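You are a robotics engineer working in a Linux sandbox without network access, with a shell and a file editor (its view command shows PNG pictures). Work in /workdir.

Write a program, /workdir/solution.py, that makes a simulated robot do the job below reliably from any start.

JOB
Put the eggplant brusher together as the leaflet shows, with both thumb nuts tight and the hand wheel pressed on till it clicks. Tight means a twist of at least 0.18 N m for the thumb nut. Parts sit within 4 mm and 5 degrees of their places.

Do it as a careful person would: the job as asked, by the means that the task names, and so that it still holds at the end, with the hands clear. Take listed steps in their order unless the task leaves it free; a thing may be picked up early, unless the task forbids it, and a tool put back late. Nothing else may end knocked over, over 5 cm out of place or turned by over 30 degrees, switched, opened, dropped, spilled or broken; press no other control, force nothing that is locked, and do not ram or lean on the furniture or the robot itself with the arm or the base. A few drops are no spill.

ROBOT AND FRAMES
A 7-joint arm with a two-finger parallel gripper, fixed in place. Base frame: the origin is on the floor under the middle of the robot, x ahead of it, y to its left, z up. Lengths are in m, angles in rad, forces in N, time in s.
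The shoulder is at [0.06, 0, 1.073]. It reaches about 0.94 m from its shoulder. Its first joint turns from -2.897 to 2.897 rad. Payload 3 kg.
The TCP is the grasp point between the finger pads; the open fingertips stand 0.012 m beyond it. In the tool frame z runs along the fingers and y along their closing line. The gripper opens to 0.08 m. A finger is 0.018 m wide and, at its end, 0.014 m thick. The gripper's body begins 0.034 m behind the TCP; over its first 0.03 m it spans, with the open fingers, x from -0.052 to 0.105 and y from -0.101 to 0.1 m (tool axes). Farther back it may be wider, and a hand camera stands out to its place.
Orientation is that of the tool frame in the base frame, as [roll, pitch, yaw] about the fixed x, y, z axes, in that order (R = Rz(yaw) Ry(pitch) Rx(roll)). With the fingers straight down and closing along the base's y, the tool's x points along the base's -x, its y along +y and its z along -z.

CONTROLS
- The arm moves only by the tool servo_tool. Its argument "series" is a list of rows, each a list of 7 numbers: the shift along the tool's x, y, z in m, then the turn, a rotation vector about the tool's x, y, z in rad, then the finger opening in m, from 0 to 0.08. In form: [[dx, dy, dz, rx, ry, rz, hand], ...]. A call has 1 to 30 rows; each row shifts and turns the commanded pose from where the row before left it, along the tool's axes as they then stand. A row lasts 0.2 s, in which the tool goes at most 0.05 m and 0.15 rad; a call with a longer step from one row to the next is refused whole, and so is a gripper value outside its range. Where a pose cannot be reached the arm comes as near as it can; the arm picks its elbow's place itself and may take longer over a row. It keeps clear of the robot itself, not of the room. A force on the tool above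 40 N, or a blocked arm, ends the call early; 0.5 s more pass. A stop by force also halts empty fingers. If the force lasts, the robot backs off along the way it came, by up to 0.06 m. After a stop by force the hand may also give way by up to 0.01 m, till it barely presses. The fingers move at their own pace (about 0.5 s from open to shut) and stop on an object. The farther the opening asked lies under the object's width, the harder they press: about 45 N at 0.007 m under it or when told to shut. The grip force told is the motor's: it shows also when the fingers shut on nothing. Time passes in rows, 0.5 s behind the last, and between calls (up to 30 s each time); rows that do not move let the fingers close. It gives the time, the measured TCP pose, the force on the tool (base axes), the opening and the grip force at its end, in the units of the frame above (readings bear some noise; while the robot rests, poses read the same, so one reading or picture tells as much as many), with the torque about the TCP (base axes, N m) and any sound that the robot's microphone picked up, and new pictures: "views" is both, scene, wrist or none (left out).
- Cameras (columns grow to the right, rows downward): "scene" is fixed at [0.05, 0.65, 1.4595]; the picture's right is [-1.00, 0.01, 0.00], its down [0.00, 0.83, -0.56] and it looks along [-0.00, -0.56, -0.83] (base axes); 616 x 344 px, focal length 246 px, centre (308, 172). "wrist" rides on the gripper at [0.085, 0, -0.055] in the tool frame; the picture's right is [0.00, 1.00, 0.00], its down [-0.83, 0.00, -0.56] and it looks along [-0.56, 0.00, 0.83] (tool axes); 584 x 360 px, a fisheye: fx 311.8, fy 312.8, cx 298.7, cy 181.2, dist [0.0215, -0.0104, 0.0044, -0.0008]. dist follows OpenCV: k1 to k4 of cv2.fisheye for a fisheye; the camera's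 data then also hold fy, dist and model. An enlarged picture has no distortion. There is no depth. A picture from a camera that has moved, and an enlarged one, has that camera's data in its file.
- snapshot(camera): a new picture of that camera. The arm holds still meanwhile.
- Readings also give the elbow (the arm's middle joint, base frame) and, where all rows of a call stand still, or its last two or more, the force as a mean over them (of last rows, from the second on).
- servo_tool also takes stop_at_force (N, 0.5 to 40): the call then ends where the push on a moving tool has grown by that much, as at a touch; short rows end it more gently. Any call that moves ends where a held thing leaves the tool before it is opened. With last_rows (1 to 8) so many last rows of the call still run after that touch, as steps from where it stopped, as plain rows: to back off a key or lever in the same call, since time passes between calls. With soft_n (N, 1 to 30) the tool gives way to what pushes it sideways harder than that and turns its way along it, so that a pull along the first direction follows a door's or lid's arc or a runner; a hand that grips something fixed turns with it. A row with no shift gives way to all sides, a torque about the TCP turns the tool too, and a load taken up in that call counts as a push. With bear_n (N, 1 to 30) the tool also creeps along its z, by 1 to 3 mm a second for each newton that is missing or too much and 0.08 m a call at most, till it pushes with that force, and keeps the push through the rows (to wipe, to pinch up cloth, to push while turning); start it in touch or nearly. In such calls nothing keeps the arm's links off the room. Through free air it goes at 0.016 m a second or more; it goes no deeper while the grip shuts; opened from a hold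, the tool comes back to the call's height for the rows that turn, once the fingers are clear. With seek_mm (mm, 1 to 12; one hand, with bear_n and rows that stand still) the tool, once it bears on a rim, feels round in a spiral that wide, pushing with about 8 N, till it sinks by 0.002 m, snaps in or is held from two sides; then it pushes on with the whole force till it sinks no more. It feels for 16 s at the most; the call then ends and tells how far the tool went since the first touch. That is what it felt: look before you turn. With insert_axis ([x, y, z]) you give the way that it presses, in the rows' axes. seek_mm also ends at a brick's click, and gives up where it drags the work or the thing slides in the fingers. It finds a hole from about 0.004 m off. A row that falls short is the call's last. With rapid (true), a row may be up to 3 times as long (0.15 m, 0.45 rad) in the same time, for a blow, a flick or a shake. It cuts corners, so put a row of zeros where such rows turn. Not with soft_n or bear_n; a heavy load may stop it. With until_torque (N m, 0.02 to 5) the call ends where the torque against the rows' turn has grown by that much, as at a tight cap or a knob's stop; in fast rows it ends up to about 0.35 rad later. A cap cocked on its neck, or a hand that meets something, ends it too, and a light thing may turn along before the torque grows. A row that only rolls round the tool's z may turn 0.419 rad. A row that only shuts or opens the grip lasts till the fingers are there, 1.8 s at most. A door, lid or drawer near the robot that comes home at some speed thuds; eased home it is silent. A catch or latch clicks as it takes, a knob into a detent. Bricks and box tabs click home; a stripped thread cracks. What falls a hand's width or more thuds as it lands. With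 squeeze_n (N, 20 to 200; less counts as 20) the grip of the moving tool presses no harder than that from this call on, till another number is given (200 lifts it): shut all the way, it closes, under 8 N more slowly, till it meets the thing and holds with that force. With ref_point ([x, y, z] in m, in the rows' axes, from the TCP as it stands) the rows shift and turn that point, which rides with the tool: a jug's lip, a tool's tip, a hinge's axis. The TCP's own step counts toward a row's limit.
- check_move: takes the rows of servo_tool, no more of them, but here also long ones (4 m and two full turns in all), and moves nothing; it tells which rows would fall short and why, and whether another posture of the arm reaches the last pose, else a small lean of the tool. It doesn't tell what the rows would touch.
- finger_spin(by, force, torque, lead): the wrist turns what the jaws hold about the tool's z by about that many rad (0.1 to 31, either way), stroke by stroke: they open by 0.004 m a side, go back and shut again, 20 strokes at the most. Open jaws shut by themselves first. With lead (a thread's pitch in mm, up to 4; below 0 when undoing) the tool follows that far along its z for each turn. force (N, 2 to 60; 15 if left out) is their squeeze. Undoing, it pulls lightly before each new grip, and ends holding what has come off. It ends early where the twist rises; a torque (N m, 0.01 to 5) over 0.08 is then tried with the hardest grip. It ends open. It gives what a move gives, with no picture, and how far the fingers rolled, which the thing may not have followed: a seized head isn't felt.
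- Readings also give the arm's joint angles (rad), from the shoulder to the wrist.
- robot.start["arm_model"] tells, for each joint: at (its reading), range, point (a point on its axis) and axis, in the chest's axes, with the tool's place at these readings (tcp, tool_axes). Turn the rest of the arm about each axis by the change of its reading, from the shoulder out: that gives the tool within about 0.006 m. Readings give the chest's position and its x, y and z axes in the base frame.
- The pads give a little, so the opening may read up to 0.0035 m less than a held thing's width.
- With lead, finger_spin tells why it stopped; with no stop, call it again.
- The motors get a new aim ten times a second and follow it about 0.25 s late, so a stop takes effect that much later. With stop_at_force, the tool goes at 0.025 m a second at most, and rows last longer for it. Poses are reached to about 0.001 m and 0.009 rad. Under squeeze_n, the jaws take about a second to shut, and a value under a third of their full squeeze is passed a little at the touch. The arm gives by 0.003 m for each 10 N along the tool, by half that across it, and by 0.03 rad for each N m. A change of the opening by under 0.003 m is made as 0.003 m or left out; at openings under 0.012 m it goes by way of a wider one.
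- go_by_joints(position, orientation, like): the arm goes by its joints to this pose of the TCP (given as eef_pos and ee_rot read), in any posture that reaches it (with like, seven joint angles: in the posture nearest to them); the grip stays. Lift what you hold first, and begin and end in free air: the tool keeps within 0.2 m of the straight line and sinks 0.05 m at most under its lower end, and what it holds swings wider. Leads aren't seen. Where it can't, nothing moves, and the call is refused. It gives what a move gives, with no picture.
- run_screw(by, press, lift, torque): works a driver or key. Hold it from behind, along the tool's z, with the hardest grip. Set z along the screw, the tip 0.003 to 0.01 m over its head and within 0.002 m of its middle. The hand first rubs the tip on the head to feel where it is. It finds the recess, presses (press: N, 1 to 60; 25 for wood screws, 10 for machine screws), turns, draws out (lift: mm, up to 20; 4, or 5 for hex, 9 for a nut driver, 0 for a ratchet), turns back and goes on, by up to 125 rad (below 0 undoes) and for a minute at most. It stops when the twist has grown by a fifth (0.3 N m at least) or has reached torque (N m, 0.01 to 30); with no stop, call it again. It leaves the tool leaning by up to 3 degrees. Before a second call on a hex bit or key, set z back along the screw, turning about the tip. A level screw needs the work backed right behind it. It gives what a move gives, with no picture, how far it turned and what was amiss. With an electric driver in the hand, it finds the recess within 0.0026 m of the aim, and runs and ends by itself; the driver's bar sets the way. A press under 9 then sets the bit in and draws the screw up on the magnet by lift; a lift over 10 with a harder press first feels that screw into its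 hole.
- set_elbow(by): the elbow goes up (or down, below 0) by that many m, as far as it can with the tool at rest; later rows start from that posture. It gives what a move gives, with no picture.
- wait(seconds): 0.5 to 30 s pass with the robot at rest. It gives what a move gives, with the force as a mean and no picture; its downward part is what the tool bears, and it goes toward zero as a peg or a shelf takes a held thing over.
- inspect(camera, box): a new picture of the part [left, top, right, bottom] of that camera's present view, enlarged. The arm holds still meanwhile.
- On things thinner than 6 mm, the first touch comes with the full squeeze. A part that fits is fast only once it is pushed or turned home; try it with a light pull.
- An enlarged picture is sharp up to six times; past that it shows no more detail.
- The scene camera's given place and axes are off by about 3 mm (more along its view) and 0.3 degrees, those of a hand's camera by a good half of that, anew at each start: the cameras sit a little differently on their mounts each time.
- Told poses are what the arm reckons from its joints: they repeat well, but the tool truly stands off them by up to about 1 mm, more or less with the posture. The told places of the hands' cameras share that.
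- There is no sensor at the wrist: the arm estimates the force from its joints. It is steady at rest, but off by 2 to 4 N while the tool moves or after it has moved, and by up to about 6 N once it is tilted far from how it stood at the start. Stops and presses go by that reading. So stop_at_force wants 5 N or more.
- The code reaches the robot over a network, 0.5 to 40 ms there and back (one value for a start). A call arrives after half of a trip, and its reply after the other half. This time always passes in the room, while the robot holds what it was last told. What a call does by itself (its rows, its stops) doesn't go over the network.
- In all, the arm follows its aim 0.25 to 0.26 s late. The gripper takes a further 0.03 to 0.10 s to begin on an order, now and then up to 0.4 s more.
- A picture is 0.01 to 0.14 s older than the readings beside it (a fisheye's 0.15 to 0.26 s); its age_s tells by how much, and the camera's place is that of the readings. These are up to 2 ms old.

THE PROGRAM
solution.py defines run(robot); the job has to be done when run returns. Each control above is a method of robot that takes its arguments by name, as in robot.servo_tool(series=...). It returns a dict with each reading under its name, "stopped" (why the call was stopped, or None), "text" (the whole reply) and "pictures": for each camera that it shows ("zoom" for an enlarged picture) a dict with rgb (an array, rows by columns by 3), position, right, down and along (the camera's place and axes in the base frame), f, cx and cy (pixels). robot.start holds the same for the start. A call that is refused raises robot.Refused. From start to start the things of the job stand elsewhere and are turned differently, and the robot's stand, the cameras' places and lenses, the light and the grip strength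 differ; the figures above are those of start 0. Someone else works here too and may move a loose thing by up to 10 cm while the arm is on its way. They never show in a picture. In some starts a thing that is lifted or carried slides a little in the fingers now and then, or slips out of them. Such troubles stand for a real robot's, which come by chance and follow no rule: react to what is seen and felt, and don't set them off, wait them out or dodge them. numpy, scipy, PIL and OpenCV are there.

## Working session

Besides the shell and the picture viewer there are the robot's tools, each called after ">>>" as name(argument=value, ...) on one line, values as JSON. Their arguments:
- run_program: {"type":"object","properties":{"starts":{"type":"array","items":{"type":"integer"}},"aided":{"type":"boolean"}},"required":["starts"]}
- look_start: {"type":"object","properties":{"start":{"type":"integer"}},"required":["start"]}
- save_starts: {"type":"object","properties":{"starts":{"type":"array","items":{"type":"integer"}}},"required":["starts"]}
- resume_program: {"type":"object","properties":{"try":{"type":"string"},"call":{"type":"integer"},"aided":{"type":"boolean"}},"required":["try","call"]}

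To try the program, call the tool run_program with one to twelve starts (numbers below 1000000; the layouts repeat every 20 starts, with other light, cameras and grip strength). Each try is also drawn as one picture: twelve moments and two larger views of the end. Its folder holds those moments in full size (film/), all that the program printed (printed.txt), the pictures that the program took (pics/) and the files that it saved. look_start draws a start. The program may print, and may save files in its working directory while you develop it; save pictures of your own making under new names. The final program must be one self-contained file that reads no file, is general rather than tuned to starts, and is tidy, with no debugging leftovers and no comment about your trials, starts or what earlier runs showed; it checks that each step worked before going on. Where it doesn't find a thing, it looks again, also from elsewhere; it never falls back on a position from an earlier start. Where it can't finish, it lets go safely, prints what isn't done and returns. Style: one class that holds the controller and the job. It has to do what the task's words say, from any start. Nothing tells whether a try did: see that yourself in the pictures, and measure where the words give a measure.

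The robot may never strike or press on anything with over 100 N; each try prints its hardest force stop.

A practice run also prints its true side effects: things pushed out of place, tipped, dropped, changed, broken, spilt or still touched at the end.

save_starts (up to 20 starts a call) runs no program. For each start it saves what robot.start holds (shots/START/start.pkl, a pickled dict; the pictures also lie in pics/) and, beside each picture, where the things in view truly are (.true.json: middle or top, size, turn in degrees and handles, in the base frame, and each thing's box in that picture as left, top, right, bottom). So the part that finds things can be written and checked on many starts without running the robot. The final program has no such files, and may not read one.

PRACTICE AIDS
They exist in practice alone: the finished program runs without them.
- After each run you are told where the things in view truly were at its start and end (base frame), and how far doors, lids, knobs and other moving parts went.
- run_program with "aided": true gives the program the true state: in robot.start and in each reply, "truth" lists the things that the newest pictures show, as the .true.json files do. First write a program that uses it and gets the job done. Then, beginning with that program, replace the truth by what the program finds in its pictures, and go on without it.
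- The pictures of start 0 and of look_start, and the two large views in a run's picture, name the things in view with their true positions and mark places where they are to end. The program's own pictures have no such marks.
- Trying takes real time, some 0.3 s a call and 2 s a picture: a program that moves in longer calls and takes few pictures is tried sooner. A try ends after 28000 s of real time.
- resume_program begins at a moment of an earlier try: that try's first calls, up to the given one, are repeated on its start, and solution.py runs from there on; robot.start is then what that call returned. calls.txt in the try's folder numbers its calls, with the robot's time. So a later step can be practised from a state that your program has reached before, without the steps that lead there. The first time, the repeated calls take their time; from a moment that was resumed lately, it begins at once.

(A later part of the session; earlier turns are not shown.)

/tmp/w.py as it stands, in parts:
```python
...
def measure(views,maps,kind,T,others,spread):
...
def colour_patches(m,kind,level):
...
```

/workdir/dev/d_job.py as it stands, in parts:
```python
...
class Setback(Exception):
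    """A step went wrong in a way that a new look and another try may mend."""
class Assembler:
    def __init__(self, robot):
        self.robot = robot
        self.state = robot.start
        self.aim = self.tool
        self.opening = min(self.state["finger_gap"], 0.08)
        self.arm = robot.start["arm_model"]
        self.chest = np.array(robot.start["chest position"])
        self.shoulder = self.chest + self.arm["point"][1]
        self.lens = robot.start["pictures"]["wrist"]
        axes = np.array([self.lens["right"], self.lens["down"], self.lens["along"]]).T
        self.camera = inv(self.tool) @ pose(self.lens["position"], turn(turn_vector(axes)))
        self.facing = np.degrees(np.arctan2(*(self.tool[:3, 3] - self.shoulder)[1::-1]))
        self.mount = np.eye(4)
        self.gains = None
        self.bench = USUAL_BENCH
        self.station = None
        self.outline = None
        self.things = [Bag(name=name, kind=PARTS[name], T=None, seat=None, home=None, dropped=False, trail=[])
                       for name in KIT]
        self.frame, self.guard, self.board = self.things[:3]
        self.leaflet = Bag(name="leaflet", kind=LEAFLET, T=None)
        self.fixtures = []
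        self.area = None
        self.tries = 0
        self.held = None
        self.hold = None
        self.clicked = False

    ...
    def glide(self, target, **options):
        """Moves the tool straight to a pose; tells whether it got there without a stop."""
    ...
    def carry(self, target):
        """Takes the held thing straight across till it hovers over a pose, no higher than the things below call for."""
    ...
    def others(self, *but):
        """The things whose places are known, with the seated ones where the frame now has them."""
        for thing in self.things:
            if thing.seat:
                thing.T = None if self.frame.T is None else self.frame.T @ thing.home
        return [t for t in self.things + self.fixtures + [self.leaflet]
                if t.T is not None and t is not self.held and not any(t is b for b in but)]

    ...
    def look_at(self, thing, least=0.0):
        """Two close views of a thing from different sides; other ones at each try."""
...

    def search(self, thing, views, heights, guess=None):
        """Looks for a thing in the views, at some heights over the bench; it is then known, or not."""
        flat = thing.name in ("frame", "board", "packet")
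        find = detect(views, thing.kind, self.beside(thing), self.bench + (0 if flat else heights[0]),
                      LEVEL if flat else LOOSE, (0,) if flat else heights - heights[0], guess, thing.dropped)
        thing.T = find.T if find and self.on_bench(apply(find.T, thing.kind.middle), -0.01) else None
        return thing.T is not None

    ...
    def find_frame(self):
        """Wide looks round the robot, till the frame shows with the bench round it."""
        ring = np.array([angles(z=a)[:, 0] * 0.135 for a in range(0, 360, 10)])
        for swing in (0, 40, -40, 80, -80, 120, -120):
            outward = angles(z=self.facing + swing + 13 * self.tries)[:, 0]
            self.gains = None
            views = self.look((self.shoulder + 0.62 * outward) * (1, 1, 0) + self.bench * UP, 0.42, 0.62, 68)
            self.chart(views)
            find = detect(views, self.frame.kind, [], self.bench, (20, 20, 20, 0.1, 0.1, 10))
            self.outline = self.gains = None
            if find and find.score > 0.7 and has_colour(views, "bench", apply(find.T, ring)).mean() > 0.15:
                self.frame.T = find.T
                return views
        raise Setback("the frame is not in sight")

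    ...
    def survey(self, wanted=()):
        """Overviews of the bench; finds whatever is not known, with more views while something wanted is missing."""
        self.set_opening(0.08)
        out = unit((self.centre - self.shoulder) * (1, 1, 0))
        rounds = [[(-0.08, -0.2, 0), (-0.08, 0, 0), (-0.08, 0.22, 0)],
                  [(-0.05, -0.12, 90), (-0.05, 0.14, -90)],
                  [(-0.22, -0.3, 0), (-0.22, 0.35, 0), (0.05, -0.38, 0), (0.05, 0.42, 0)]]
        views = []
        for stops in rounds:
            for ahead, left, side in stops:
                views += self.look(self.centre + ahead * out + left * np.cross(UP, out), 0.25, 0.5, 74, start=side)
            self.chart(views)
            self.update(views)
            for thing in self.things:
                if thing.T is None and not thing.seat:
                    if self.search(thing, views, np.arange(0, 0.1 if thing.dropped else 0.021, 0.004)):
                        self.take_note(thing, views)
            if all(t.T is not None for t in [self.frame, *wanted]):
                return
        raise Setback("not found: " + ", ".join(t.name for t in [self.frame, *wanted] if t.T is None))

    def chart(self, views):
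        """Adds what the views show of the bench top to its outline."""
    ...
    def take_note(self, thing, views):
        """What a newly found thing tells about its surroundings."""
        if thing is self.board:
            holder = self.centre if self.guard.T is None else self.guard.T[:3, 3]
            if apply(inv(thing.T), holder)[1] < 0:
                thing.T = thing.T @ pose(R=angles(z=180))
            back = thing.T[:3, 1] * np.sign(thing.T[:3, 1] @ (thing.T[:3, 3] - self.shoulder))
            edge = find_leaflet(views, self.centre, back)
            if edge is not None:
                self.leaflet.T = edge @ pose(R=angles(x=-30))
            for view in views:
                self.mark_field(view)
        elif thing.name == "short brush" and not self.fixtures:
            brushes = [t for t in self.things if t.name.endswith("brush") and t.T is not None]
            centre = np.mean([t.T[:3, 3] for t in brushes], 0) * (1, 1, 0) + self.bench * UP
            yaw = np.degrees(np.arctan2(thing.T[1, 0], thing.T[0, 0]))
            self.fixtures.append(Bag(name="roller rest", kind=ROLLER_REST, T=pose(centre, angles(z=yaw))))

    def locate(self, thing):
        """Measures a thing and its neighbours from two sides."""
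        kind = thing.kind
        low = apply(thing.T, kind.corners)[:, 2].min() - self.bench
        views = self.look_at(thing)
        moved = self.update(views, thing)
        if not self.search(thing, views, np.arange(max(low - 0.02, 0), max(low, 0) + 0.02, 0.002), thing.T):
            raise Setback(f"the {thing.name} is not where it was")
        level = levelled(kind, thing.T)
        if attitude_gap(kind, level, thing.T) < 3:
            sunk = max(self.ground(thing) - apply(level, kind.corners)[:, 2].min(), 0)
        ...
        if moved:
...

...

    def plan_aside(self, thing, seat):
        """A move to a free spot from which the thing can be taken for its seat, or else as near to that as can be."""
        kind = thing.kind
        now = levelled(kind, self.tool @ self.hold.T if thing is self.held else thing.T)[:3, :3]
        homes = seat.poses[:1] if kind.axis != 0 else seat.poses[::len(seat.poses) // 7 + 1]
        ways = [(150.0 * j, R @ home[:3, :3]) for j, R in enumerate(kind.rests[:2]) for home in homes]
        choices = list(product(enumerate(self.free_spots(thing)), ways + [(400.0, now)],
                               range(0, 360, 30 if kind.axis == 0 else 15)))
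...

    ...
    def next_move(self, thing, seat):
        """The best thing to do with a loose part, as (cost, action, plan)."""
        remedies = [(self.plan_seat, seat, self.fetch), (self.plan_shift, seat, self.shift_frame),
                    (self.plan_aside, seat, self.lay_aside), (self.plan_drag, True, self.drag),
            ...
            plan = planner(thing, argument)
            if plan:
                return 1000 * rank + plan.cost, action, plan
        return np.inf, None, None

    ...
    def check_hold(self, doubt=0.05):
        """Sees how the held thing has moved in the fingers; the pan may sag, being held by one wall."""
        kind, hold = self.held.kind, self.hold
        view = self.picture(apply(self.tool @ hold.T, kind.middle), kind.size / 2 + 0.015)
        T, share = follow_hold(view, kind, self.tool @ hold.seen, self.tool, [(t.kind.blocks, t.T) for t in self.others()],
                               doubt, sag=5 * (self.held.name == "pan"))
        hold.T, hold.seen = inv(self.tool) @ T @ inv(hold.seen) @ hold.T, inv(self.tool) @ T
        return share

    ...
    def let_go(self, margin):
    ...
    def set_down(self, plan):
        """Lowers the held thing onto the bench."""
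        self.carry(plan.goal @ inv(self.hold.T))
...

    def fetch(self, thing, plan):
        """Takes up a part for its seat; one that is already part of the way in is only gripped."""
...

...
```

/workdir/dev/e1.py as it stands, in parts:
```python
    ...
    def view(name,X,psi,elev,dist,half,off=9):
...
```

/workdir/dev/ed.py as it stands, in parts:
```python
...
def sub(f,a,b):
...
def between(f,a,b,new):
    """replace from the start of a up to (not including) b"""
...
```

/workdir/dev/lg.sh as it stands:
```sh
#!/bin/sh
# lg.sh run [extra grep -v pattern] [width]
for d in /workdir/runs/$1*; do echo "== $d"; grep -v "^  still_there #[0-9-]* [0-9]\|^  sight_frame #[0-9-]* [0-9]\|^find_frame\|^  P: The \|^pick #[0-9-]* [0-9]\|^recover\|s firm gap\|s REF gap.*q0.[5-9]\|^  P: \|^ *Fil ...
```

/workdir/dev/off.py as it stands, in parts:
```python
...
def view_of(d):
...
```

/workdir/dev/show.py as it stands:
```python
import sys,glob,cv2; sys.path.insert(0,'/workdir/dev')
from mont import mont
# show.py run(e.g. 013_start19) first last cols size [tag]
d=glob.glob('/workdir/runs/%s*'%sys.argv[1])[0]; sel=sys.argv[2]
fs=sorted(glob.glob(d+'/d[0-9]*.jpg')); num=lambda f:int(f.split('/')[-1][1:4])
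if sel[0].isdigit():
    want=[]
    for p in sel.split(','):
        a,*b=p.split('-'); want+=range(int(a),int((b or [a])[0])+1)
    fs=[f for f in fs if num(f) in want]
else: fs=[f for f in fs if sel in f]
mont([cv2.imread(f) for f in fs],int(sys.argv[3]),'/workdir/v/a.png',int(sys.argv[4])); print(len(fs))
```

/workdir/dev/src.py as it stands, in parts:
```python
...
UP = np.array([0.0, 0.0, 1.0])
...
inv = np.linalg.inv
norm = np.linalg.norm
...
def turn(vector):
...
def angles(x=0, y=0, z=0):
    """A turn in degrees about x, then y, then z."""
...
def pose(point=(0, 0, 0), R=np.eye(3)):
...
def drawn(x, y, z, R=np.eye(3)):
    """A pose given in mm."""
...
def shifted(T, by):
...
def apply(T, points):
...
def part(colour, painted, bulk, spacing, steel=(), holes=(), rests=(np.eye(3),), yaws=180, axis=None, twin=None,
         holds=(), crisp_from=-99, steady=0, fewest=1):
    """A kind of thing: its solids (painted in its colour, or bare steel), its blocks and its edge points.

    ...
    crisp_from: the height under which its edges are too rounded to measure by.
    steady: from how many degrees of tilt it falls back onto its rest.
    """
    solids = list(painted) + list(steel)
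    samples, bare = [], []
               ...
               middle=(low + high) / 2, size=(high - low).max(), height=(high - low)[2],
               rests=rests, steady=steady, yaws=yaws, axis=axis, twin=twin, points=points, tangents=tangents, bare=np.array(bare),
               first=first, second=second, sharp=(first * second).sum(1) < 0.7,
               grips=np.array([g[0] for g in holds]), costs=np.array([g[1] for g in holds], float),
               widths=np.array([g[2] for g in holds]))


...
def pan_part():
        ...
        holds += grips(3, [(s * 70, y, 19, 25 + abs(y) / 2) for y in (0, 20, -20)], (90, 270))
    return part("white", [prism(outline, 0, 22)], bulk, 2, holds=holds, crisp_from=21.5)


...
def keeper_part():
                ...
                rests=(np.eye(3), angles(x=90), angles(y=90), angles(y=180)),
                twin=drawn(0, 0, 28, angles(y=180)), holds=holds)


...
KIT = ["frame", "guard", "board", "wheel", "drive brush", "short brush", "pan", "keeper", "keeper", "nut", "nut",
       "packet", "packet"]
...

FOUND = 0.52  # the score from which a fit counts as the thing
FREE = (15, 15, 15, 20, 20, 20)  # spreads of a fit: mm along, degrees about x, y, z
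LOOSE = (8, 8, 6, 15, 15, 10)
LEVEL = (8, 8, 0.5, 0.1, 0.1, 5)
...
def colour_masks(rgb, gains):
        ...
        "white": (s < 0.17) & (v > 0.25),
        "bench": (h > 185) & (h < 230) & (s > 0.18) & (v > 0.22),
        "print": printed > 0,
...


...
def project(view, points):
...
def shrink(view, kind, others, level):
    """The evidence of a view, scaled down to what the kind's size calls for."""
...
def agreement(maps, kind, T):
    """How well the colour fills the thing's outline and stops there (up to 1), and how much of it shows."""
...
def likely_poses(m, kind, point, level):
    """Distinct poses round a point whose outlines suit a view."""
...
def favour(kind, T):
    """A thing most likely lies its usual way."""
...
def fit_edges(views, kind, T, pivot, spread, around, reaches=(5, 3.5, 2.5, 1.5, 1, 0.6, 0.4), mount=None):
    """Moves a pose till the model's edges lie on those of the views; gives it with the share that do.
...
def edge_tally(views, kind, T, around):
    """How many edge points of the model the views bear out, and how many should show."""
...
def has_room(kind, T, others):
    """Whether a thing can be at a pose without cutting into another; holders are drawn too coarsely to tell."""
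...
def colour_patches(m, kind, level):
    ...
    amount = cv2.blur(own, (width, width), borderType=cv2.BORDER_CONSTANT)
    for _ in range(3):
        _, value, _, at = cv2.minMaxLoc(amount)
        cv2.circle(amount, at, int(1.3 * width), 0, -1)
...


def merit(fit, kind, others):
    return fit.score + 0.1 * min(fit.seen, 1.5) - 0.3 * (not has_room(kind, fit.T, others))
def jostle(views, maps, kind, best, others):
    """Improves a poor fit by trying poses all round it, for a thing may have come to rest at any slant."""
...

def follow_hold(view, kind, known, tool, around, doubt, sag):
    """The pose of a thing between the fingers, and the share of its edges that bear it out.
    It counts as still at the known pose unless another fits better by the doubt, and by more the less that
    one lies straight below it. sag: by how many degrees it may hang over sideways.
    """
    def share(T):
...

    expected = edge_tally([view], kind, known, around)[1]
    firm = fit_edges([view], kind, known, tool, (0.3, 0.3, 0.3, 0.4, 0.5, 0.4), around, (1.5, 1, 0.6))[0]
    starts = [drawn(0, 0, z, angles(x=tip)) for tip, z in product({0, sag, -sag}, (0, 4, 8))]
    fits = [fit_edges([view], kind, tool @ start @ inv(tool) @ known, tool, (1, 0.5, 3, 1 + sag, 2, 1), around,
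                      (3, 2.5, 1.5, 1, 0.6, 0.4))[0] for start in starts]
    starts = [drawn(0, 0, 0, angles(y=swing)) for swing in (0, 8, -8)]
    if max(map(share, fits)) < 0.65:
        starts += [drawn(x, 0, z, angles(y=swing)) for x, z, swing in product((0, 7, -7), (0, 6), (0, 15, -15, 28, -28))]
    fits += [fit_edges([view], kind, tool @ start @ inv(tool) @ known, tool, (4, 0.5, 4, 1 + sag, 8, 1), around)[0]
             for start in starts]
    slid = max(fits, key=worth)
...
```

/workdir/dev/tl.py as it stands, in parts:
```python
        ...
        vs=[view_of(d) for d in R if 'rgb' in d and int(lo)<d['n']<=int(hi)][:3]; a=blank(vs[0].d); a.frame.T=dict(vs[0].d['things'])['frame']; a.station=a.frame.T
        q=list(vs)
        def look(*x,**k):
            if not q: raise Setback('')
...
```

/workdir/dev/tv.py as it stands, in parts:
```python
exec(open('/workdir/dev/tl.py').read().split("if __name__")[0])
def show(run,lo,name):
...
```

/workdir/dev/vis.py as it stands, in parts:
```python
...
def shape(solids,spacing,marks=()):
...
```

```bash
cd /workdir && cat dev/ed.py && cat > /tmp/e.py <<'E'
exec(open('/workdir/dev/ed.py').read())
sub(V,'''FOUND = 0.52  # the score from which a fit counts as the thing
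''','''FOUND = 0.52  # the score from which a fit counts as the thing
SURE = 0.68  # and from which nothing else can pass for it
''')
sub(V,'''(s > 0.18) & (v > 0.22),''','''(s > 0.18) & (v > 0.22) & (v < 0.85),''')
sub(V,'''    for _ in range(3):
        _, value, _, at = cv2.minMaxLoc(amount)''','''    for _ in range(4):
        _, value, _, at = cv2.minMaxLoc(amount)''')
between(V,'def merit(','def follow_hold','''def jostle(views, maps, kind, best, others, merit):
    """Improves a poor fit by trying poses all round it, for a thing may have come to rest at any slant."""
    chance = np.random.default_rng(0)
    for _ in range(80):
        if best.quality > 0.78 and merit(best) > 0.8:
            break
        middle, scale = apply(best.T, kind.middle), chance.uniform(0.3, 1)
        trials = [pose(middle + chance.normal(0, 0.1 * scale * kind.size, 3), turn(chance.normal(0, 0.35 * scale, 3)))
                  @ shifted(best.T, -middle) for _ in range(6)]
        fit = measure(views, maps, kind, max(trials, key=lambda T: agreement(maps, kind, T)[0]), others, FREE)
        best = max(best, fit, key=merit)
    return best


def first_guesses(maps, kind, level, heights, wanted):
    """The most promising poses at the patches of a kind's colour; wanted tells which points are worth a try."""
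    def promise(T, height):
        filled, seen = agreement(maps, kind, T)
        return filled + favour(kind, T) + 0.1 * min(seen, 1.5) - 0.5 * abs(height), T

    tried, starts = [], []
    for _, m, point in sorted((p for m in maps for p in colour_patches(m, kind, level)), key=lambda p: -p[0]):
        if not wanted(point) or len(tried) == 10 or sum(norm(point - p) < kind.size / 2 for p in tried) > 1:
            continue
        tried.append(point)
        for T in likely_poses(m, kind, point, level):
            middle = apply(T, kind.middle)
            u, v = np.clip(project(m.view, middle), 0, np.array(m.view.shape[::-1]) - 1).astype(int)
            ray = m.view.T[:3, 3] - middle
            if m.view.field[v, u]:
                starts.append(max((promise(shifted(T, ray * h / ray[2]), h) for h in heights), key=lambda s: s[0]))
    starts.sort(key=lambda s: -s[0])
    return [T for value, T in starts[:6] if value > max(starts[0][0] - 0.2, 0.15)]


def detect(views, kind, others, level, spread, heights=(0,), guess=None, least=FOUND, thorough=False, avoid=()):
    """Searches the views for a thing of a kind; the best find with at least some score, if there is one.

    With a guess of its pose it looks only near that, else anywhere but near the points to avoid.
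    """
    def wanted(point):
        if guess is None:
            return all(norm((point - other)[:2]) > kind.size / 2 for other in avoid)
        return norm((point - apply(guess, kind.middle))[:2]) < 0.03 + kind.size / 2

    def possible(fit):
        sunk = spread is LOOSE and apply(fit.T, kind.corners)[:, 2].min() < level - 0.012
        return not sunk and has_room(kind, fit.T, others)

    def merit(fit):
        return fit.score + 0.1 * min(fit.seen, 1.5) - 0.3 * (not possible(fit))

    maps = [shrink(v, kind, others, level) for v in views]
    starts = first_guesses(maps, kind, level, heights, wanted) + [guess] * (guess is not None)
    if not starts:
        return None
    best = max((measure(views, maps, kind, T, others, spread) for T in starts), key=merit)
    if spread is LOOSE and least < SURE and (thorough or 0.3 < best.score < SURE):
        best = jostle(views, maps, kind, best, others, merit)
    if kind.twin is not None:
        around = [(t.kind.blocks, t.T) for t in others]
        gain = edge_tally(views, kind, best.T @ kind.twin, around) - edge_tally(views, kind, best.T, around)
        if gain[0] > 0.4 * gain[1]:
            best = measure(views, maps, kind, best.T @ kind.twin, others, spread)
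    return best if best.score > least and best.seen > 0.3 and possible(best) else None


''')
sub(J,'''    def search(self, thing, views, heights, guess=None):''','''    def search(self, thing, views, heights, guess=None, least=FOUND):''')
sub(J,'''(0,) if flat else heights - heights[0], guess, thing.dropped)''','''(0,) if flat else heights - heights[0], guess, least, thing.dropped,
                      thing.missed if least < SURE else ())''')
sub(J,'''            for thing in self.things:
                if thing.T is None and not thing.seat:
                    if self.search(thing, views, np.arange(0, 0.1 if thing.dropped else 0.021, 0.004)):
                        self.take_note(thing, views)
''','''            for least, thing in product((SURE, FOUND), self.things):
                if thing.T is None and not thing.seat:
                    if self.search(thing, views, np.arange(0, 0.1 if thing.dropped else 0.021, 0.004), least=least):
                        self.take_note(thing, views)
''')
sub(J,'''        low = apply(thing.T, kind.corners)[:, 2].min() - self.bench
        views = self.look_at(thing)''','''        middle, low = apply(thing.T, kind.middle), apply(thing.T, kind.corners)[:, 2].min() - self.bench
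        views = self.look_at(thing)''')
sub(J,'''0.002), thing.T):
            raise Setback(f"the {thing.name} is not where it was")''','''0.002), thing.T):
            thing.missed = [middle] + thing.missed[:1] * (self.tries % 2)
            raise Setback(f"the {thing.name} is not where it was")''')
sub(J,'''home=None, dropped=False, trail=[])
                       for name in KIT]''','''home=None, dropped=False, trail=[],
                           missed=[]) for name in KIT]''')
sub(J,'''            if find and find.score > 0.7 and has_colour''','''            if find and find.score > SURE and has_colour''')
E
python3 /tmp/e.py; grep -n "merit\|detect\|search" dev/hook.py dev/t[lvh].py; cat /tmp/A /tmp/B
```

```text
V='/workdir/dev/c_vision.py'; P='/workdir/dev/b_parts.py'; J='/workdir/dev/d_job.py'; G='/workdir/dev/a_geometry.py'; H='/workdir/dev/hook.py'
def sub(f,a,b):
    s=open(f).read(); assert s.count(a)==1,(f,s.count(a),a); open(f,'w').write(s.replace(a,b))
def between(f,a,b,new):
    """replace from the start of a up to (not including) b"""
    s=open(f).read(); assert s.count(a)==1,(f,s.count(a),a); i=s.index(a); j=s.index(b,i+1) if b else len(s); open(f,'w').write(s[:i]+new+s[j:])
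032_start261 032_start263 032_start264 032_start265 032_start268 032_start272 029_start241 029_start243 029_start244 029_start245
031_start247 031_start248 031_start249 031_start250 031_start251 031_start252 025_start221 025_start222 025_start223
```

```bash
cd /workdir && cat > /tmp/e.py <<'E'
exec(open('/workdir/dev/ed.py').read())
sub(J,'''thing.missed = [middle] + thing.missed[:1] * (self.tries % 2)''','''thing.missed.append(middle)''')
sub(J,'''                return
        raise Setback("not found: "''','''                return
        for thing in self.things:
            thing.missed.clear()
        raise Setback("not found: "''')
sub(J,'''        if thing is self.board:
            holder''','''        brushes = [t for t in self.things if t.name.endswith("brush") and t.T is not None]
        if thing is self.board:
            holder''')
sub(J,'''        elif thing.name == "short brush" and not self.fixtures:
            brushes = [t for t in self.things if t.name.endswith("brush") and t.T is not None]
''','''        elif len(brushes) == 2 and not self.fixtures:
''')
sub(J,'''np.arctan2(thing.T[1, 0], thing.T[0, 0]))
            self.fixtures''','''np.arctan2(brushes[1].T[1, 0], brushes[1].T[0, 0]))
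            self.fixtures''')
E
python3 /tmp/e.py
# replay with the outline recomputed from the wide views
python3 - <<'E'
s=open('/workdir/dev/tl.py').read()
s=s.replace("        q=list(vs)\n","        q=list(vs); a.outline=None; a.chart([view_of(d) for d in R if 'rgb' in d and d['n']<int(lo)][-5:-4])\n")
open('/workdir/dev/tl.py','w').write(s)
E
(python3 dev/tl.py s 035_start275 035_start260 035_start262 035_start266 035_start273 035_start274 $(cat /tmp/A) > /tmp/a.txt 2>&1 &  python3 dev/tl.py s 035_start276 035_start277 035_start278 035_start279 $(cat /tmp/B) > /tmp/b.txt 2>&1; wait); cat /tmp/a.txt /tmp/b.txt | cut -c1-200; dev/lg.sh 035_start277 "" 170 | sed -n '/left keeper try 0/,$p' | head -70
```

```text
035_start275 0 survey#25 11s 
035_start260 0 survey#22 12s 
035_start262 0 survey#22 11s 
035_start266 0 survey#25 8s whe:8
035_start273 0 survey#25 11s 
035_start274 0 survey#22 11s 
032_start261 0 survey#22 10s whe:6
032_start263 0 survey#22 11s 
032_start264 0 survey#22 11s 
032_start265 0 survey#22 10s 
032_start268 0 survey#25 12s 
032_start272 0 survey#25 10s kee:12 | survey#75 7s  | survey#125 12s 
029_start241 0 survey#22 7s boa:20 whe:9
029_start243 0 survey#22 7s 
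029_start244 0 survey#22 8s 
029_start245 0 survey#22 7s 
035_start276 0 survey#22 12s 
035_start277 0 survey#22 9s 
035_start278 0 survey#22 11s 
035_start279 0 survey#22 9s 
031_start247 0 survey#25 8s 
031_start248 0 survey#22 9s 
031_start249 0 survey#29 8s 
031_start250 0 survey#22 10s whe:8
031_start251 0 survey#22 8s 
031_start252 0 survey#25 13s 
025_start221 0 survey#22 11s whe:5
025_start222 0 survey#22 9s 
025_start223 0 survey#22 10s 
--- left keeper try 0 at #189
locate #189-196 keeper tilt 0.0 z 8.0 err [-0.8 0.1 0.3] d45
plan_seat #196-196 keeper none
plan_aside #196-196 keeper cost 248 lean 60/30 at [ 0. 38. 20.] margin 12.0/8.0
set_down #207-215 
locate #215-222 keeper tilt 90.0 z 45.0 err [-0.1 0.9 0.3] d50
plan_seat #222-222 keeper cost 69 lean 45/45 at [ 0. 6. 20.] margin 12.0/8.0
 check_hold #237-239 SLID gap 18.0 [-3.6 -0.3 -7.9 | 0.1 -17.9 0.1] q0.72 d54
 #240 servo_tool: out of reach, approached as far as the arm can: row 3 (row 3: joint 6 at its end (1 is at the shoulder); short by 0.002 m and 0.07 rad)
 #241 servo_tool: out of reach, approached as far as the arm can: row 3 (row 3: joint 6 at its end (1 is at the shoulder); short by 0.003 m and 0.0 rad)
--- left keeper try 1 at #244
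plan_seat #244-244 keeper none
set_down #244-250 SETBACK the hand fell short of its aim
--- left keeper try 2 at #253
plan_seat #253-253 keeper none
 #257 servo_tool STOP stopped in row 2: the force on the tool passed its limit at 47 N (the readings are from after the stop); the commanded pose is now the measured one
set_down #253-257 SETBACK the hand was stopped on its way
--- left keeper try 3 at #260
plan_seat #260-260 keeper none
 check_hold #261-263 SLID gap 18.0 [3.8 0.2 6.9 | -0.3 -0.2 0.1] q0.67 d59
 #264 servo_tool STOP stopped in row 3: the force on the tool passed its limit at 42 N (the readings are from after the stop); the commanded pose is now the measured one
set_down #260-264 SETBACK the hand was stopped on its way
--- left keeper try 4 at #267
plan_seat #267-267 keeper none
set_down #267-271 SETBACK the hand was stopped on its way
--- left keeper try 5 at #274
plan_seat #274-274 keeper none
set_down #274-278 SETBACK the hand was stopped on its way
set_down #278-282 SETBACK the hand was stopped on its way
set_down #285-289 SETBACK the hand was stopped on its way
set_down #292-296 SETBACK the hand was stopped on its way
 check_hold #300-302 SLID gap 18.0 [0.3 0.1 2.3 | -0.1 0.6 0.0] q0.68 d70
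set_down #299-303 SETBACK the hand was stopped on its way
calls 310 cpu 50
```

```bash
cd /workdir && dev/lg.sh 035_start277 "" 170 | sed -n '/right keeper try 0/,/left keeper try 0/p' | head -30; sed -n '228,258p' runs/035_start277/calls.txt | cut -c1-170; python3 dev/show.py 035_start277 45-60 4 380
```

```text
--- right keeper try 0 at #150
plan_seat #150-150 keeper none
plan_aside #150-150 keeper none
plan_drag #150-150 way [-13. -15. 0.] lean 0 cost -37
plan_seat #150-150 keeper cost 7 lean 1/0 at [ 0. 0. 20.] margin 12.0/8.0
locate #150-157 keeper tilt 0.0 z -0.0 err [-0.6 0.1 0.3] d35
plan_seat #157-157 keeper cost 6 lean 0/0 at [ 0. 0. 20.] margin 12.0/8.0
insert #178-179 short 1.9 force [0.7, -0.1, 0.3]
confirm #182-189 right keeper [-0.3 -0.1 -0.1 | -0.1 -0.8 0.1] q0.87 f0.72 seen 1.41 d43
--- left keeper try 0 at #189
228 366.4 s servo_tool
229 368.1 s servo_tool
230 369.2 s servo_tool
231 370.3 s wait
232 370.3 s inspect
233 372.4 s servo_tool
234 379.1 s servo_tool
235 381.2 s servo_tool
236 382.3 s wait
237 382.3 s inspect
238 383.5 s wait
239 383.5 s inspect
240 385.6 s servo_tool
241 386.7 s servo_tool
242 388.2 s servo_tool
243 389.3 s wait
244 389.3 s inspect
245 390.5 s servo_tool
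246 391.3 s servo_tool
247 392.0 s servo_tool
248 392.7 s servo_tool
249 397.2 s go_by_joints
250 398.5 s servo_tool
251 400.1 s servo_tool
252 401.1 s wait
253 401.1 s inspect
254 403.3 s servo_tool
255 404.4 s wait
256 404.4 s inspect
257 405.4 s servo_tool
258 406.9 s servo_tool
16
```

View /workdir/v/a.png

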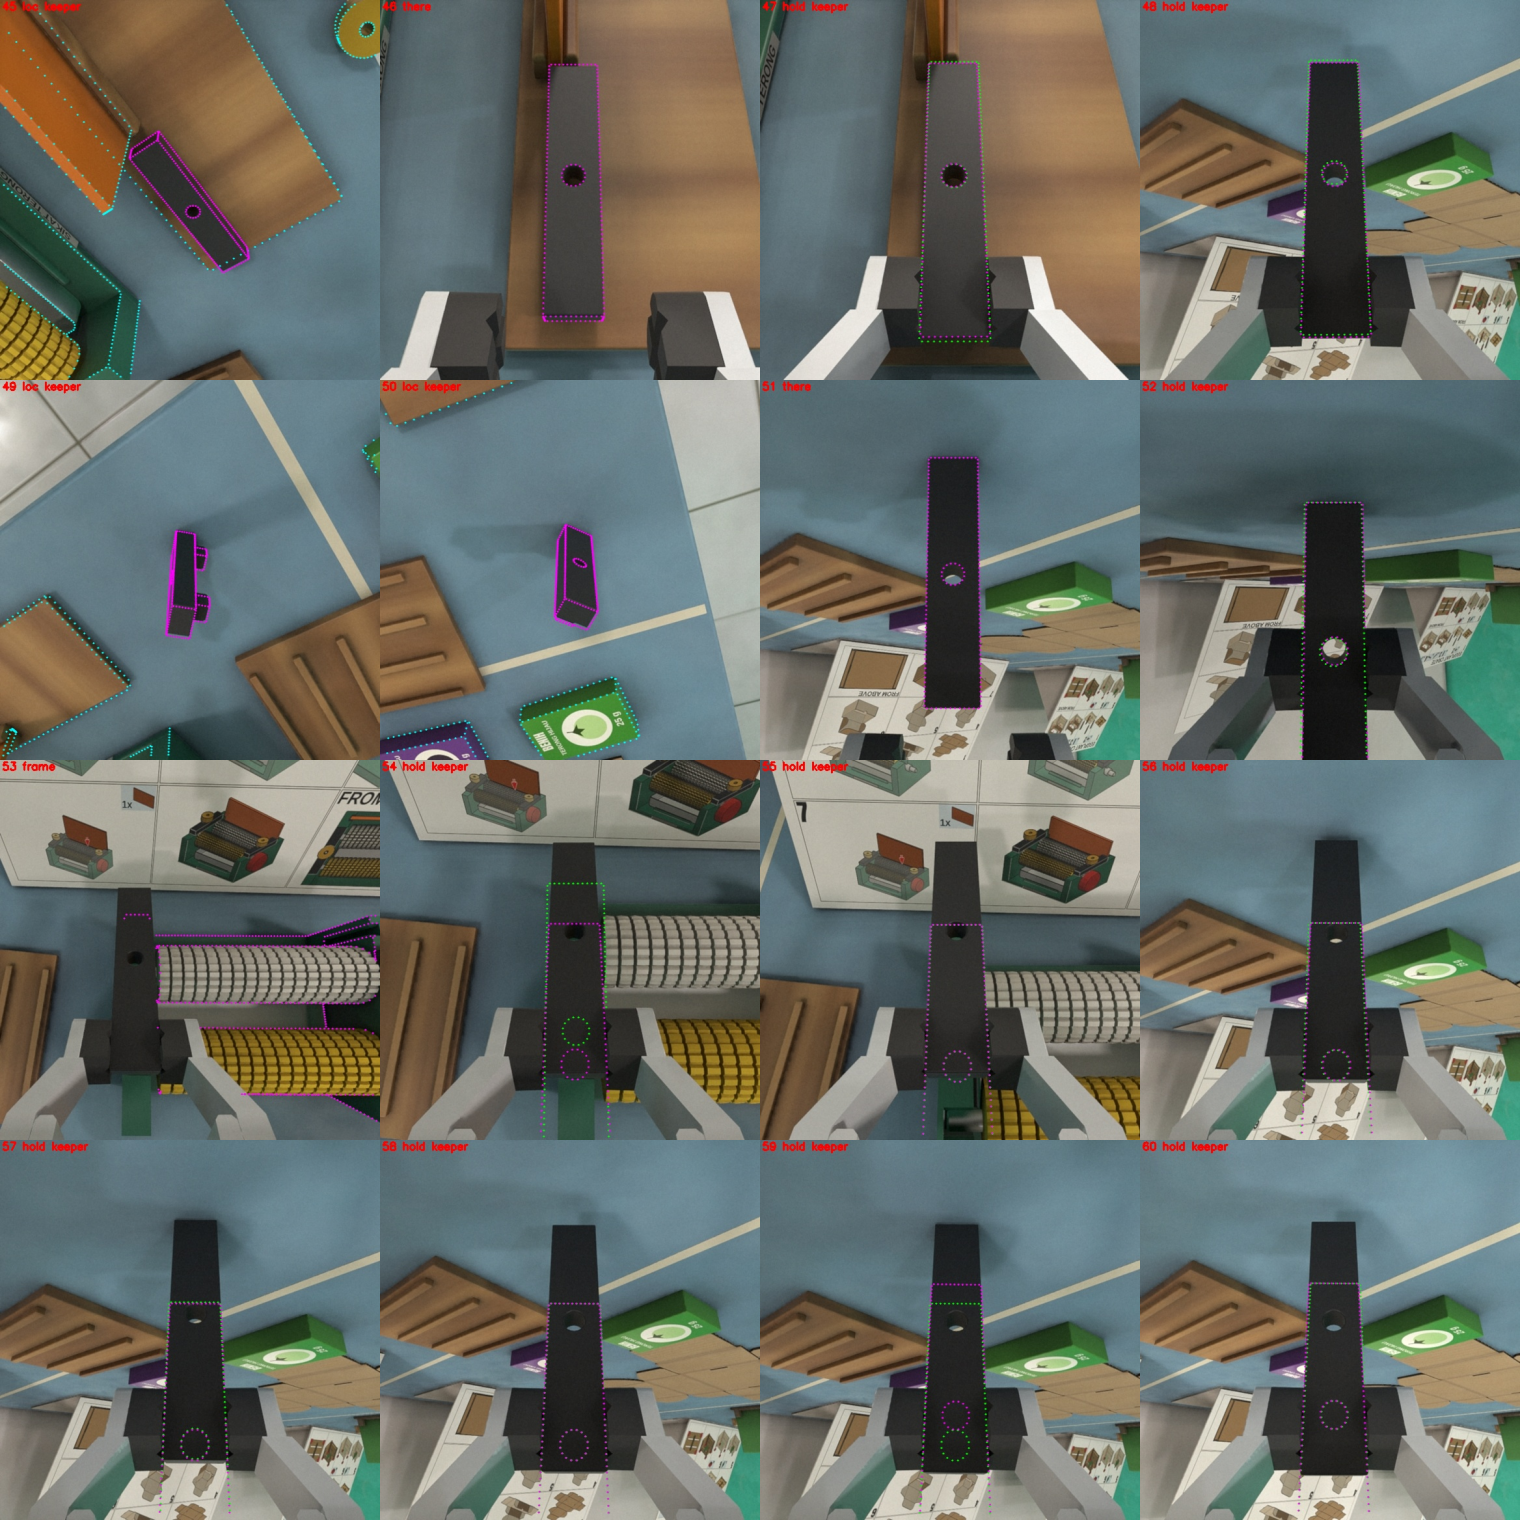

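```bash
cd /workdir && cat > /tmp/e.py <<'E'
exec(open('/workdir/dev/ed.py').read())
sub(J,'''    def plan_aside(self, thing, seat):
        """A move to a free spot from which the thing can be taken for its seat, or else as near to that as can be."""
''','''    def plan_aside(self, thing, seat, tumble=True):
        """A move to a free spot from which the thing can be taken for its seat, or else as near to that as can be.

        tumble: a thing that lies the right way up may be laid down in another way.
        """
''')
sub(J,'''        ways = [(150.0 * j, R @ home[:3, :3]) for j, R in enumerate(kind.rests[:2]) for home in homes]
''','''        rests = kind.rests[:1] if favour(kind, now) and not tumble else kind.rests[:2]
        ways = [(150.0 * j, R @ home[:3, :3]) for j, R in enumerate(rests) for home in homes]
''')
between(J,'''        remedies = [(self.plan_seat''','''            if plan:
                return 1000''','''        remedies = [(self.fetch, self.plan_seat, seat), (self.shift_frame, self.plan_shift, seat),
                    (self.lay_aside, self.plan_aside, seat, False), (self.drag, self.plan_drag, True),
                    (self.shift_frame, self.plan_retreat, seat), (self.drag, self.plan_drag, False),
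                    (self.lay_aside, self.plan_aside, seat, True)]
        for rank, (action, planner, *arguments) in enumerate(remedies):
            plan = planner(thing, *arguments)
''')
between(J,'''        """Lowers the held thing onto the bench."""''','''    def fetch(''','''        """Lowers the held thing onto the bench till it touches; after a setback from higher up."""
        self.carry(shifted(plan.goal, 0.025 * min(self.tries, 2) * UP) @ inv(self.hold.T))
        self.check_hold()
        put = plan.goal @ inv(self.hold.T)
        if self.glide(shifted(put, 0.008 * UP), step=0.005, stop_at_force=9):
            self.glide(shifted(put, -0.003 * UP), step=0.002, stop_at_force=6)
        self.let_go(plan.release)

''')
E
python3 /tmp/e.py; cat dev/th.py; sed -n 1,120p dev/hook.py | cut -c1-260
```

```text
exec(open('/workdir/dev/off.py').read())
NAME={'frame':'brusher frame','guard':'splash guard','wheel':'hand wheel','pan':'dirt pan','keeper':'bearing keeper','nut':'thumb nut'}
def gap(kind,A,B):
    B=unspun(kind,B,A); return norm(apply(A,kind.corners)-apply(B,kind.corners),axis=1).max()*1000
only=sys.argv[1].split(','); stats={}; rng=np.random.default_rng(0)
for run in sys.argv[2:]:
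    seen=None; last=-9
    for d in raw(run):
        if not d.get('held'): seen=None; continue
        name,H=d['held']; kind=PARTS[name]; tool=d['tool']
        if only!=['all'] and name not in only: continue
        v=view_of(d)
        if norm(project(v,apply(tool@H,kind.middle))-np.array(v.shape[::-1])/2)>1e9 or (seen is not None and abs(v.f-f0)>25): continue
        around=[(t.kind.blocks,t.T) for t in things(v)]; sag=5*(name=='pan')
        tr=d['truth'].get(NAME.get(name,name)); loc=apply(inv(tool),min(tr,key=lambda x:norm(apply(tool@H,kind.middle)-x['centre']))['centre'])*1000 if tr else np.zeros(3)
        if seen is None:
            T,q=follow_hold(v,kind,tool@H,tool,around,-.05,sag); seen=inv(tool)@T; f0=v.f; loc0=loc
            if gap(kind,tool@H,T)>3 or q<.5: print(run[-3:],d['n'],name,'REF q%.2f'%q,fmt(seen@inv(H)))
            continue
        T,q=follow_hold(v,kind,tool@seen,tool,around,.05,sag); new=inv(tool)@T
        moved=(apply(new,kind.middle)-apply(seen,kind.middle))*1000
        if gap(kind,seen,new)>1.2 or norm(loc-loc0)>2.2 or q<.45: print(run[-3:],d['n'],name,'q%.2f'%q,'saw',np.round(moved,1),'%.1f deg'%attitude_gap(kind,seen,new),'truth',np.round(loc-loc0,1))
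        seen=new; loc0=loc
        for _ in range(int(os.environ.get("REP",1)) if q>.45 else 0):
            for tag,S in (('down',drawn(0,0,rng.uniform(2,8),angles(y=rng.normal(0,1)))),('swing',drawn(rng.normal(0,1),0,rng.normal(0,1),angles(y=rng.choice([-1,1])*rng.uniform(4,25))))):
                T2,_=follow_hold(v,kind,tool@inv(S)@seen,tool,around,.05,sag); stats.setdefault((name,tag),[]).append(gap(kind,T,T2))
for k,e in sorted(stats.items()): print(k,len(e),np.round(np.percentile(e,[50,80,100]),1))

# ======== development hook ========
import time as _time, pickle as _pickle, traceback as _tb, os as _os
_LOG=open('log.txt','w'); _N=[0]; _T0=_time.process_time(); _VIEWS=[]; _TRUTH={}
_NAME={'frame':'brusher frame','guard':'splash guard','wheel':'hand wheel','pan':'dirt pan','keeper':'bearing keeper','nut':'thumb nut','board':'fittings board','packet':'seed packet'}
def _log(*a): _LOG.write(" ".join(map(str,a))+"\n"); _LOG.flush()
def _fmt(T): return '[%s | %s]'%(' '.join('%.1f'%v for v in T[:3,3]*1000),' '.join('%.1f'%v for v in np.degrees(turn_vector(T[:3,:3]))))
def _draw(view,items,tag):
    im=np.ascontiguousarray(view.rgb[:,:,::-1]).copy()
    for kind,T,col in items:
        for u in project(view,apply(T,kind.points[visible_edges(view,kind,T,[])])): cv2.circle(im,(int(u[0]*16),int(u[1]*16)),14,col,-1,cv2.LINE_AA,4)
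    _N[0]+=1; cv2.putText(im,'%d %s'%(_N[0],tag),(3,15),0,0.55,(0,0,255),2); cv2.imwrite('d%03d_%s.jpg'%(_N[0],tag.replace(' ','_')),im)
def _err(t):
    c=apply(t.T,t.kind.middle); tr=[x for x in _TRUTH.get(_NAME.get(t.name,t.name),[])]
    if not tr: return ''
    x=min(tr,key=lambda x:norm(c-x['centre'])); return 'err %s'%np.round((c-x['centre'])*1000,1)
class _Robot:
    def __init__(s,r): s.r=r; s.start=r.start; s.Refused=r.Refused; s.n=0
    def __getattr__(s,name):
        def f(**k):
            s.n+=1
            try: rep=getattr(s.r,name)(**k)
            except s.r.Refused as e: _log('   #%d %s REFUSED %s'%(s.n,name,e)); raise
            if rep.get('truth'):
                d={}
                for t in rep['truth']:
                    if 'size' in t: d.setdefault(t['name'],[]).append(t)
                _TRUTH.update(d)
            if rep.get('stopped') and 'as much as was asked' not in rep['stopped']: _log('   #%d %s STOP %s'%(s.n,name,rep['stopped']))
            extra=[l for l in rep.get('text','').split('\n') if l.split(':')[0] not in('clock','eef_pos','ee_rot','force','ft_torque','finger_gap','finger_force','joint angles','elbow','chest position','chest axes',"joints allow a turn about the tool's z of",'
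            if name=='finger_spin': extra+=['j %s z %.4f gap %.1f'%(np.round(rep['joint angles'],2),rep['eef_pos'][2],rep['finger_gap']*1000)]+[l for l in rep['text'].split('\n') if l.startswith('joints allow')]
            if extra and name not in('inspect','snapshot'): _log('   #%d %s: %s'%(s.n,name,' / '.join(extra)[:400]))
            return rep
        return f
_LAST=[]
def print(*a): _log('  P:',*a)
def _wrap(name,after=None,before=None,quiet=False):
    old=getattr(Assembler,name)
    def new(self,*a,**k):
        t=_time.process_time(); n=self.robot.n; b=before(self,*a) if before else None
        if not quiet and name not in('plan_seat','plan_aside','plan_drag','plan_pull'): _LAST[:]=[]
        try: r=old(self,*a,**k)
        except Setback as e:
            _log('%s #%d-%d SETBACK %s'%(name,n,self.robot.n,e))
            if after and name in('locate','survey','confirm','still_there'): after(self,None,b,*a)
            raise
        x=after(self,r,b,*a) if after else ''
        if x is not None: _log(('  ' if quiet else '')+'%s #%d-%d %.1fs'%(name,n,self.robot.n,_time.process_time()-t),x)
        return r
    setattr(Assembler,name,new)
def _drawall(s,t,tag):
    for v in _LAST: _draw(v,[(x.kind,x.T,(255,0,255) if x is t or t is None else (255,255,0)) for x in s.others() if x.name not in('leaflet','roller rest') and (t is None or x is t or not x.seat)],tag)
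def _after_locate(s,r,b,t):
    _drawall(s,t,'loc '+t.name)
    return '%s tilt %.1f z %.1f %s d%d'%(t.name,np.degrees(np.arccos(min(t.T[2,2],1))),(t.T[2,3]-s.bench)*1000,_err(t),_N[0]) if t.T is not None else ''
def _after_survey(s,r,b,*a):
    _drawall(s,None,'survey')
    return ' '.join('%s:%s'%(t.name[:3],'?' if t.T is None else '%.0f'%norm(np.array(_err(t)[5:-1].split() or [0],float))) for t in s.things if not t.seat)+' d%d'%_N[0]
def _after_plan(s,p,b,t,*a):
    if t is s.held and p: return None
    return t.name+(' none' if not p else ' cost %.0f lean %.0f/%.0f at %s margin %.1f/%.1f'%(p.cost,lean(t.T@p.grip),lean(p.goal@p.grip),np.round(p.grip[:3,3]*1000),p.margin*1000,p.release*1000))
_FITS=[]
_oldfit=fit_edges
def fit_edges(*a,**k):
    r=_oldfit(*a,**k); _FITS.append(r); del _FITS[:-12]; return r
def _after_hold(s,r,b,*a):
    P=s.tool; T=P@b; now=P@s.hold.seen; d=inv(P)@now@inv(T)@P
    _draw(_LAST[-1],[(s.held.kind,T,(0,255,0)),(s.held.kind,now,(255,0,255))],'hold '+s.held.name)
    return '%s gap %.1f %s q%.2f d%d'%('REF' if a else 'SLID' if norm(d[:3,3])>.0012 or norm(turn_vector(d[:3,:3]))>.03 else 'firm',s.state['finger_gap']*1000,_fmt(d),r,_N[0])
_FIT=[None]
def _after_rem(s,fit,b,t,views,spread):
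    _FIT[0]=fit
    if fit.denied: return 'DENIED %s f%.2f q%.2f seen %.2f'%(t.name,fit.filled,fit.quality,fit.seen)
def _fs(): f=_FIT[0]; return 'q%.2f f%.2f seen %.2f d%d'%(f.quality,f.filled,f.seen,_N[0])
def _after_frame(s,r,b,*a):
    _draw(_LAST[-1],[(s.frame.kind,s.frame.T,(255,0,255))],'frame'); return _fmt(inv(b)@s.frame.T)+_fs()
def _after_there(s,r,b,t):
    _draw(_LAST[-1],[(t.kind,_FIT[0].T,(255,0,255))],'there'); return _fmt(inv(t.T)@_FIT[0].T)+_fs()
def _after_confirm(s,r,b,t,seat,home):
    if s.frame.T is None: return ''
    _drawall(s,t,'confirm '+t.name); x='%s %s %s'%(seat.name,_fmt(inv(s.frame.T@home)@_FIT[0].T),_fs())
    if not t.seat: _log('   '+x)
    return x
for _n,_f in dict(find_frame=None,calibrate=lambda s,r,b:'bench %.4f mount %s %s'%(s.bench,_fmt(s.mount),_err(s.frame)),survey=_after_survey,locate=_after_locate,plan_seat=_after_plan,plan_aside=_after_plan,plan_drag=lambda s,r,b,*a:r and 'way %s lean %.0f cos
    if hasattr(Assembler,_n): _wrap(_n,_f)
_wrap('check_hold',_after_hold,lambda s,*a:s.hold.seen,True); _wrap('sight_frame',_after_frame,lambda s,*a:s.frame.T,True); _wrap('still_there',_after_there,None,True); _wrap('remeasure',_after_rem,None,True)
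_oldpic=Assembler.picture
def _pic(s,*a):
    v=_oldpic(s,*a)
    if v:
        _LAST.append(v)
        if KEEP: _VIEWS.append(dict(n=s.robot.n,T=v.T,told=v.told,f=v.f,centre=v.centre,rgb=v.rgb,near=v.near,tool=s.tool,gains=s.gains,held=s.held and (s.held.name,s.hold.T),things=[(t.name,t.T) for t in s.others()],load=[t.name for t in s.things if t.seat],o
    return v
Assembler.picture=_pic
_oldfp=Assembler.fit_part
def _fp(s,seat):
    if KEEP and not s.held:
        d={k:getattr(s,k) for k in('mount','bench','outline','station','area','gains','camera','arm','chest','shoulder','lens','aim','opening')}
        d['things']=[(t.T,t.seat and t.seat.name,t.home,t.dropped) for t in s.things]; d['leaflet']=s.leaflet.T; d['fixtures']=[f.T for f in s.fixtures]; d['n']=s.robot.n
        _pickle.dump(d,open('state_%d.pkl'%s.robot.n,'wb'))
    _log('--- %s try %d at #%d'%(seat.name,s.tries,s.robot.n))
    if not any(t.seat is seat for t in s.things): return _oldfp(s,seat)
Assembler.fit_part=_fp
def _resume(robot,path):
    d=_pickle.load(open(path,'rb')); robot.start=dict(robot.start); robot.start.setdefault('arm_model',d['arm']); robot.start['pictures']={'wrist':d['lens']}; robot.start.setdefault('chest position',d['chest'])
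    a=Assembler(robot); robot.n=d.pop('n')
    for t,(T,seat,home,dropped) in zip(a.things,d.pop('things')):
        t.T,t.home,t.dropped=T,home,dropped; t.seat=next((x for x in SEATS if x.name==seat),None)
        if t.seat: a.frame.kind=joined(a.frame.kind,t.kind,home)
    a.leaflet.T=d.pop('leaflet'); a.fixtures=[Bag(name='roller rest',kind=ROLLER_REST,T=T) for T in d.pop('fixtures')]
    a.area=hull(np.vstack([apply(t.T,t.kind.corners) for t in a.things[:-2] if t.T is not None])); d.setdefault('station',a.frame.T); d.pop('centre',0); vars(a).update(d); a.set_up=lambda:None; return a
RESUME=None
def run(robot):
    a=_resume(_Robot(robot),RESUME) if RESUME else Assembler(_Robot(robot))
    try: a.assemble()
    except Exception: _log(_tb.format_exc()); __import__('builtins').print(_tb.format_exc()[-200:])
    finally:
        _log('calls',a.robot.n,'cpu %.0f'%(_time.process_time()-_T0))
        if KEEP: _pickle.dump(_VIEWS,open('views.pkl','wb'))
KEEP=True
```

```bash
cd /workdir && cat > /tmp/e.py <<'E'
exec(open('/workdir/dev/ed.py').read())
sub(V,'''def follow_hold(view, kind, known, tool, around, doubt, sag):''','''def follow_hold(view, kind, known, tool, around, doubt):''')
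sub(V,'''    one lies straight below it. sag: by how many degrees it may hang over sideways.
''','''    one lies straight below it.
''')
sub(V,'''    expected = edge_tally([view], kind, known, around)[1]
''','''    expected, sag = edge_tally([view], kind, known, around)[1], kind.sag
''')
sub(V,'''             for start in starts]
    slid = max(fits, key=worth)
''','''             for start in starts]
    if max(map(share, fits)) < 0.8:
        fits += [fit_edges([view], kind, known @ drawn(0, way * y, 0), tool, (4, 0.5, 4, 1, 4, 1), around)[0]
                 for y in range(12, kind.slide + 1, 7) for way in (1, -1)]
    slid = max(fits, key=worth)
''')
sub(P,'''         holds=(), crisp_from=-99, steady=0, fewest=1):''','''         holds=(), crisp_from=-99, steady=0, fewest=1, sag=0, slide=0):''')
sub(P,'''    steady: from how many degrees of tilt it falls back onto its rest.
''','''    steady: from how many degrees of tilt it falls back onto its rest.
    sag, slide: how far it may hang over sideways in the fingers (degrees), and slide along its y (mm).
''')
sub(P,'''               rests=rests, steady=steady, yaws=yaws, axis=axis, twin=twin, points=points, tangents=tangents, bare=np.array(bare),
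               first=first, second=second, sharp=(first * second).sum(1) < 0.7,
''','''               rests=rests, steady=steady, yaws=yaws, axis=axis, twin=twin, sag=sag, slide=slide, points=points,
               tangents=tangents, bare=np.array(bare), first=first, second=second, sharp=(first * second).sum(1) < 0.7,
''')
sub(P,'''holds=holds, crisp_from=21.5)''','''holds=holds, crisp_from=21.5, sag=5)''')
sub(P,'''twin=drawn(0, 0, 28, angles(y=180)), holds=holds)''','''twin=drawn(0, 0, 28, angles(y=180)), holds=holds, slide=47)''')
sub(J,'''        """Sees how the held thing has moved in the fingers; the pan may sag, being held by one wall."""''','''        """Sees how the held thing has moved in the fingers; gives the share of its edges that bear that out."""''')
sub(J,'''        T, share = follow_hold(view, kind, self.tool @ hold.seen, self.tool, [(t.kind.blocks, t.T) for t in self.others()],
                               doubt, sag=5 * (self.held.name == "pan"))
''','''        around = [(t.kind.blocks, t.T) for t in self.others()]
        T, share = follow_hold(view, kind, self.tool @ hold.seen, self.tool, around, doubt)
''')
E
python3 /tmp/e.py; sed -i 's/,sag)/)/g' dev/th.py; REP=0 python3 dev/th.py keeper 035_start277 035_start260 035_start266 035_start273 035_start274 032_start265 031_start250 2>&1 | cut -c1-150 | head -40; grep -n "P:" runs/035_start260/log.txt runs/035_start266/log.txt | grep -v "in place"
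```

```text
277 173 keeper q0.97 saw [0.3 0.5 0.7] 0.5 deg truth [-0.4  0.3  1. ]
277 239 keeper q0.94 saw [10.  -0.4 28.6] 22.0 deg truth [ 9.5 -1.4 29.3]
277 253 keeper q0.98 saw [ 0.1  0.5 -1.9] 0.7 deg truth [ 0.2  0.4 -2.2]
277 260 keeper q0.98 saw [-1.5 -0.2 -2.5] 0.4 deg truth [-1.1 -0.3 -2.1]
277 267 keeper q0.99 saw [ 0.2 -0.5 -0.8] 0.6 deg truth [ 0.8  0.2 -1.3]
260 228 keeper q0.96 saw [ 0.  -0.4  2.2] 0.2 deg truth [-0.4  0.6  2.6]
273 214 keeper q0.98 saw [-0.4  0.1  2.3] 1.1 deg truth [ 0.1 -0.8  2.3]
runs/035_start260/log.txt:63:  P: the hand was stopped on its way
runs/035_start260/log.txt:147:  P: The brusher is assembled.
runs/035_start266/log.txt:11:  P: the pan slipped out of the fingers
runs/035_start266/log.txt:23:  P: the frame has been moved
runs/035_start266/log.txt:67:  P: the fingers missed the keeper
runs/035_start266/log.txt:166:  P: The brusher is assembled.
```

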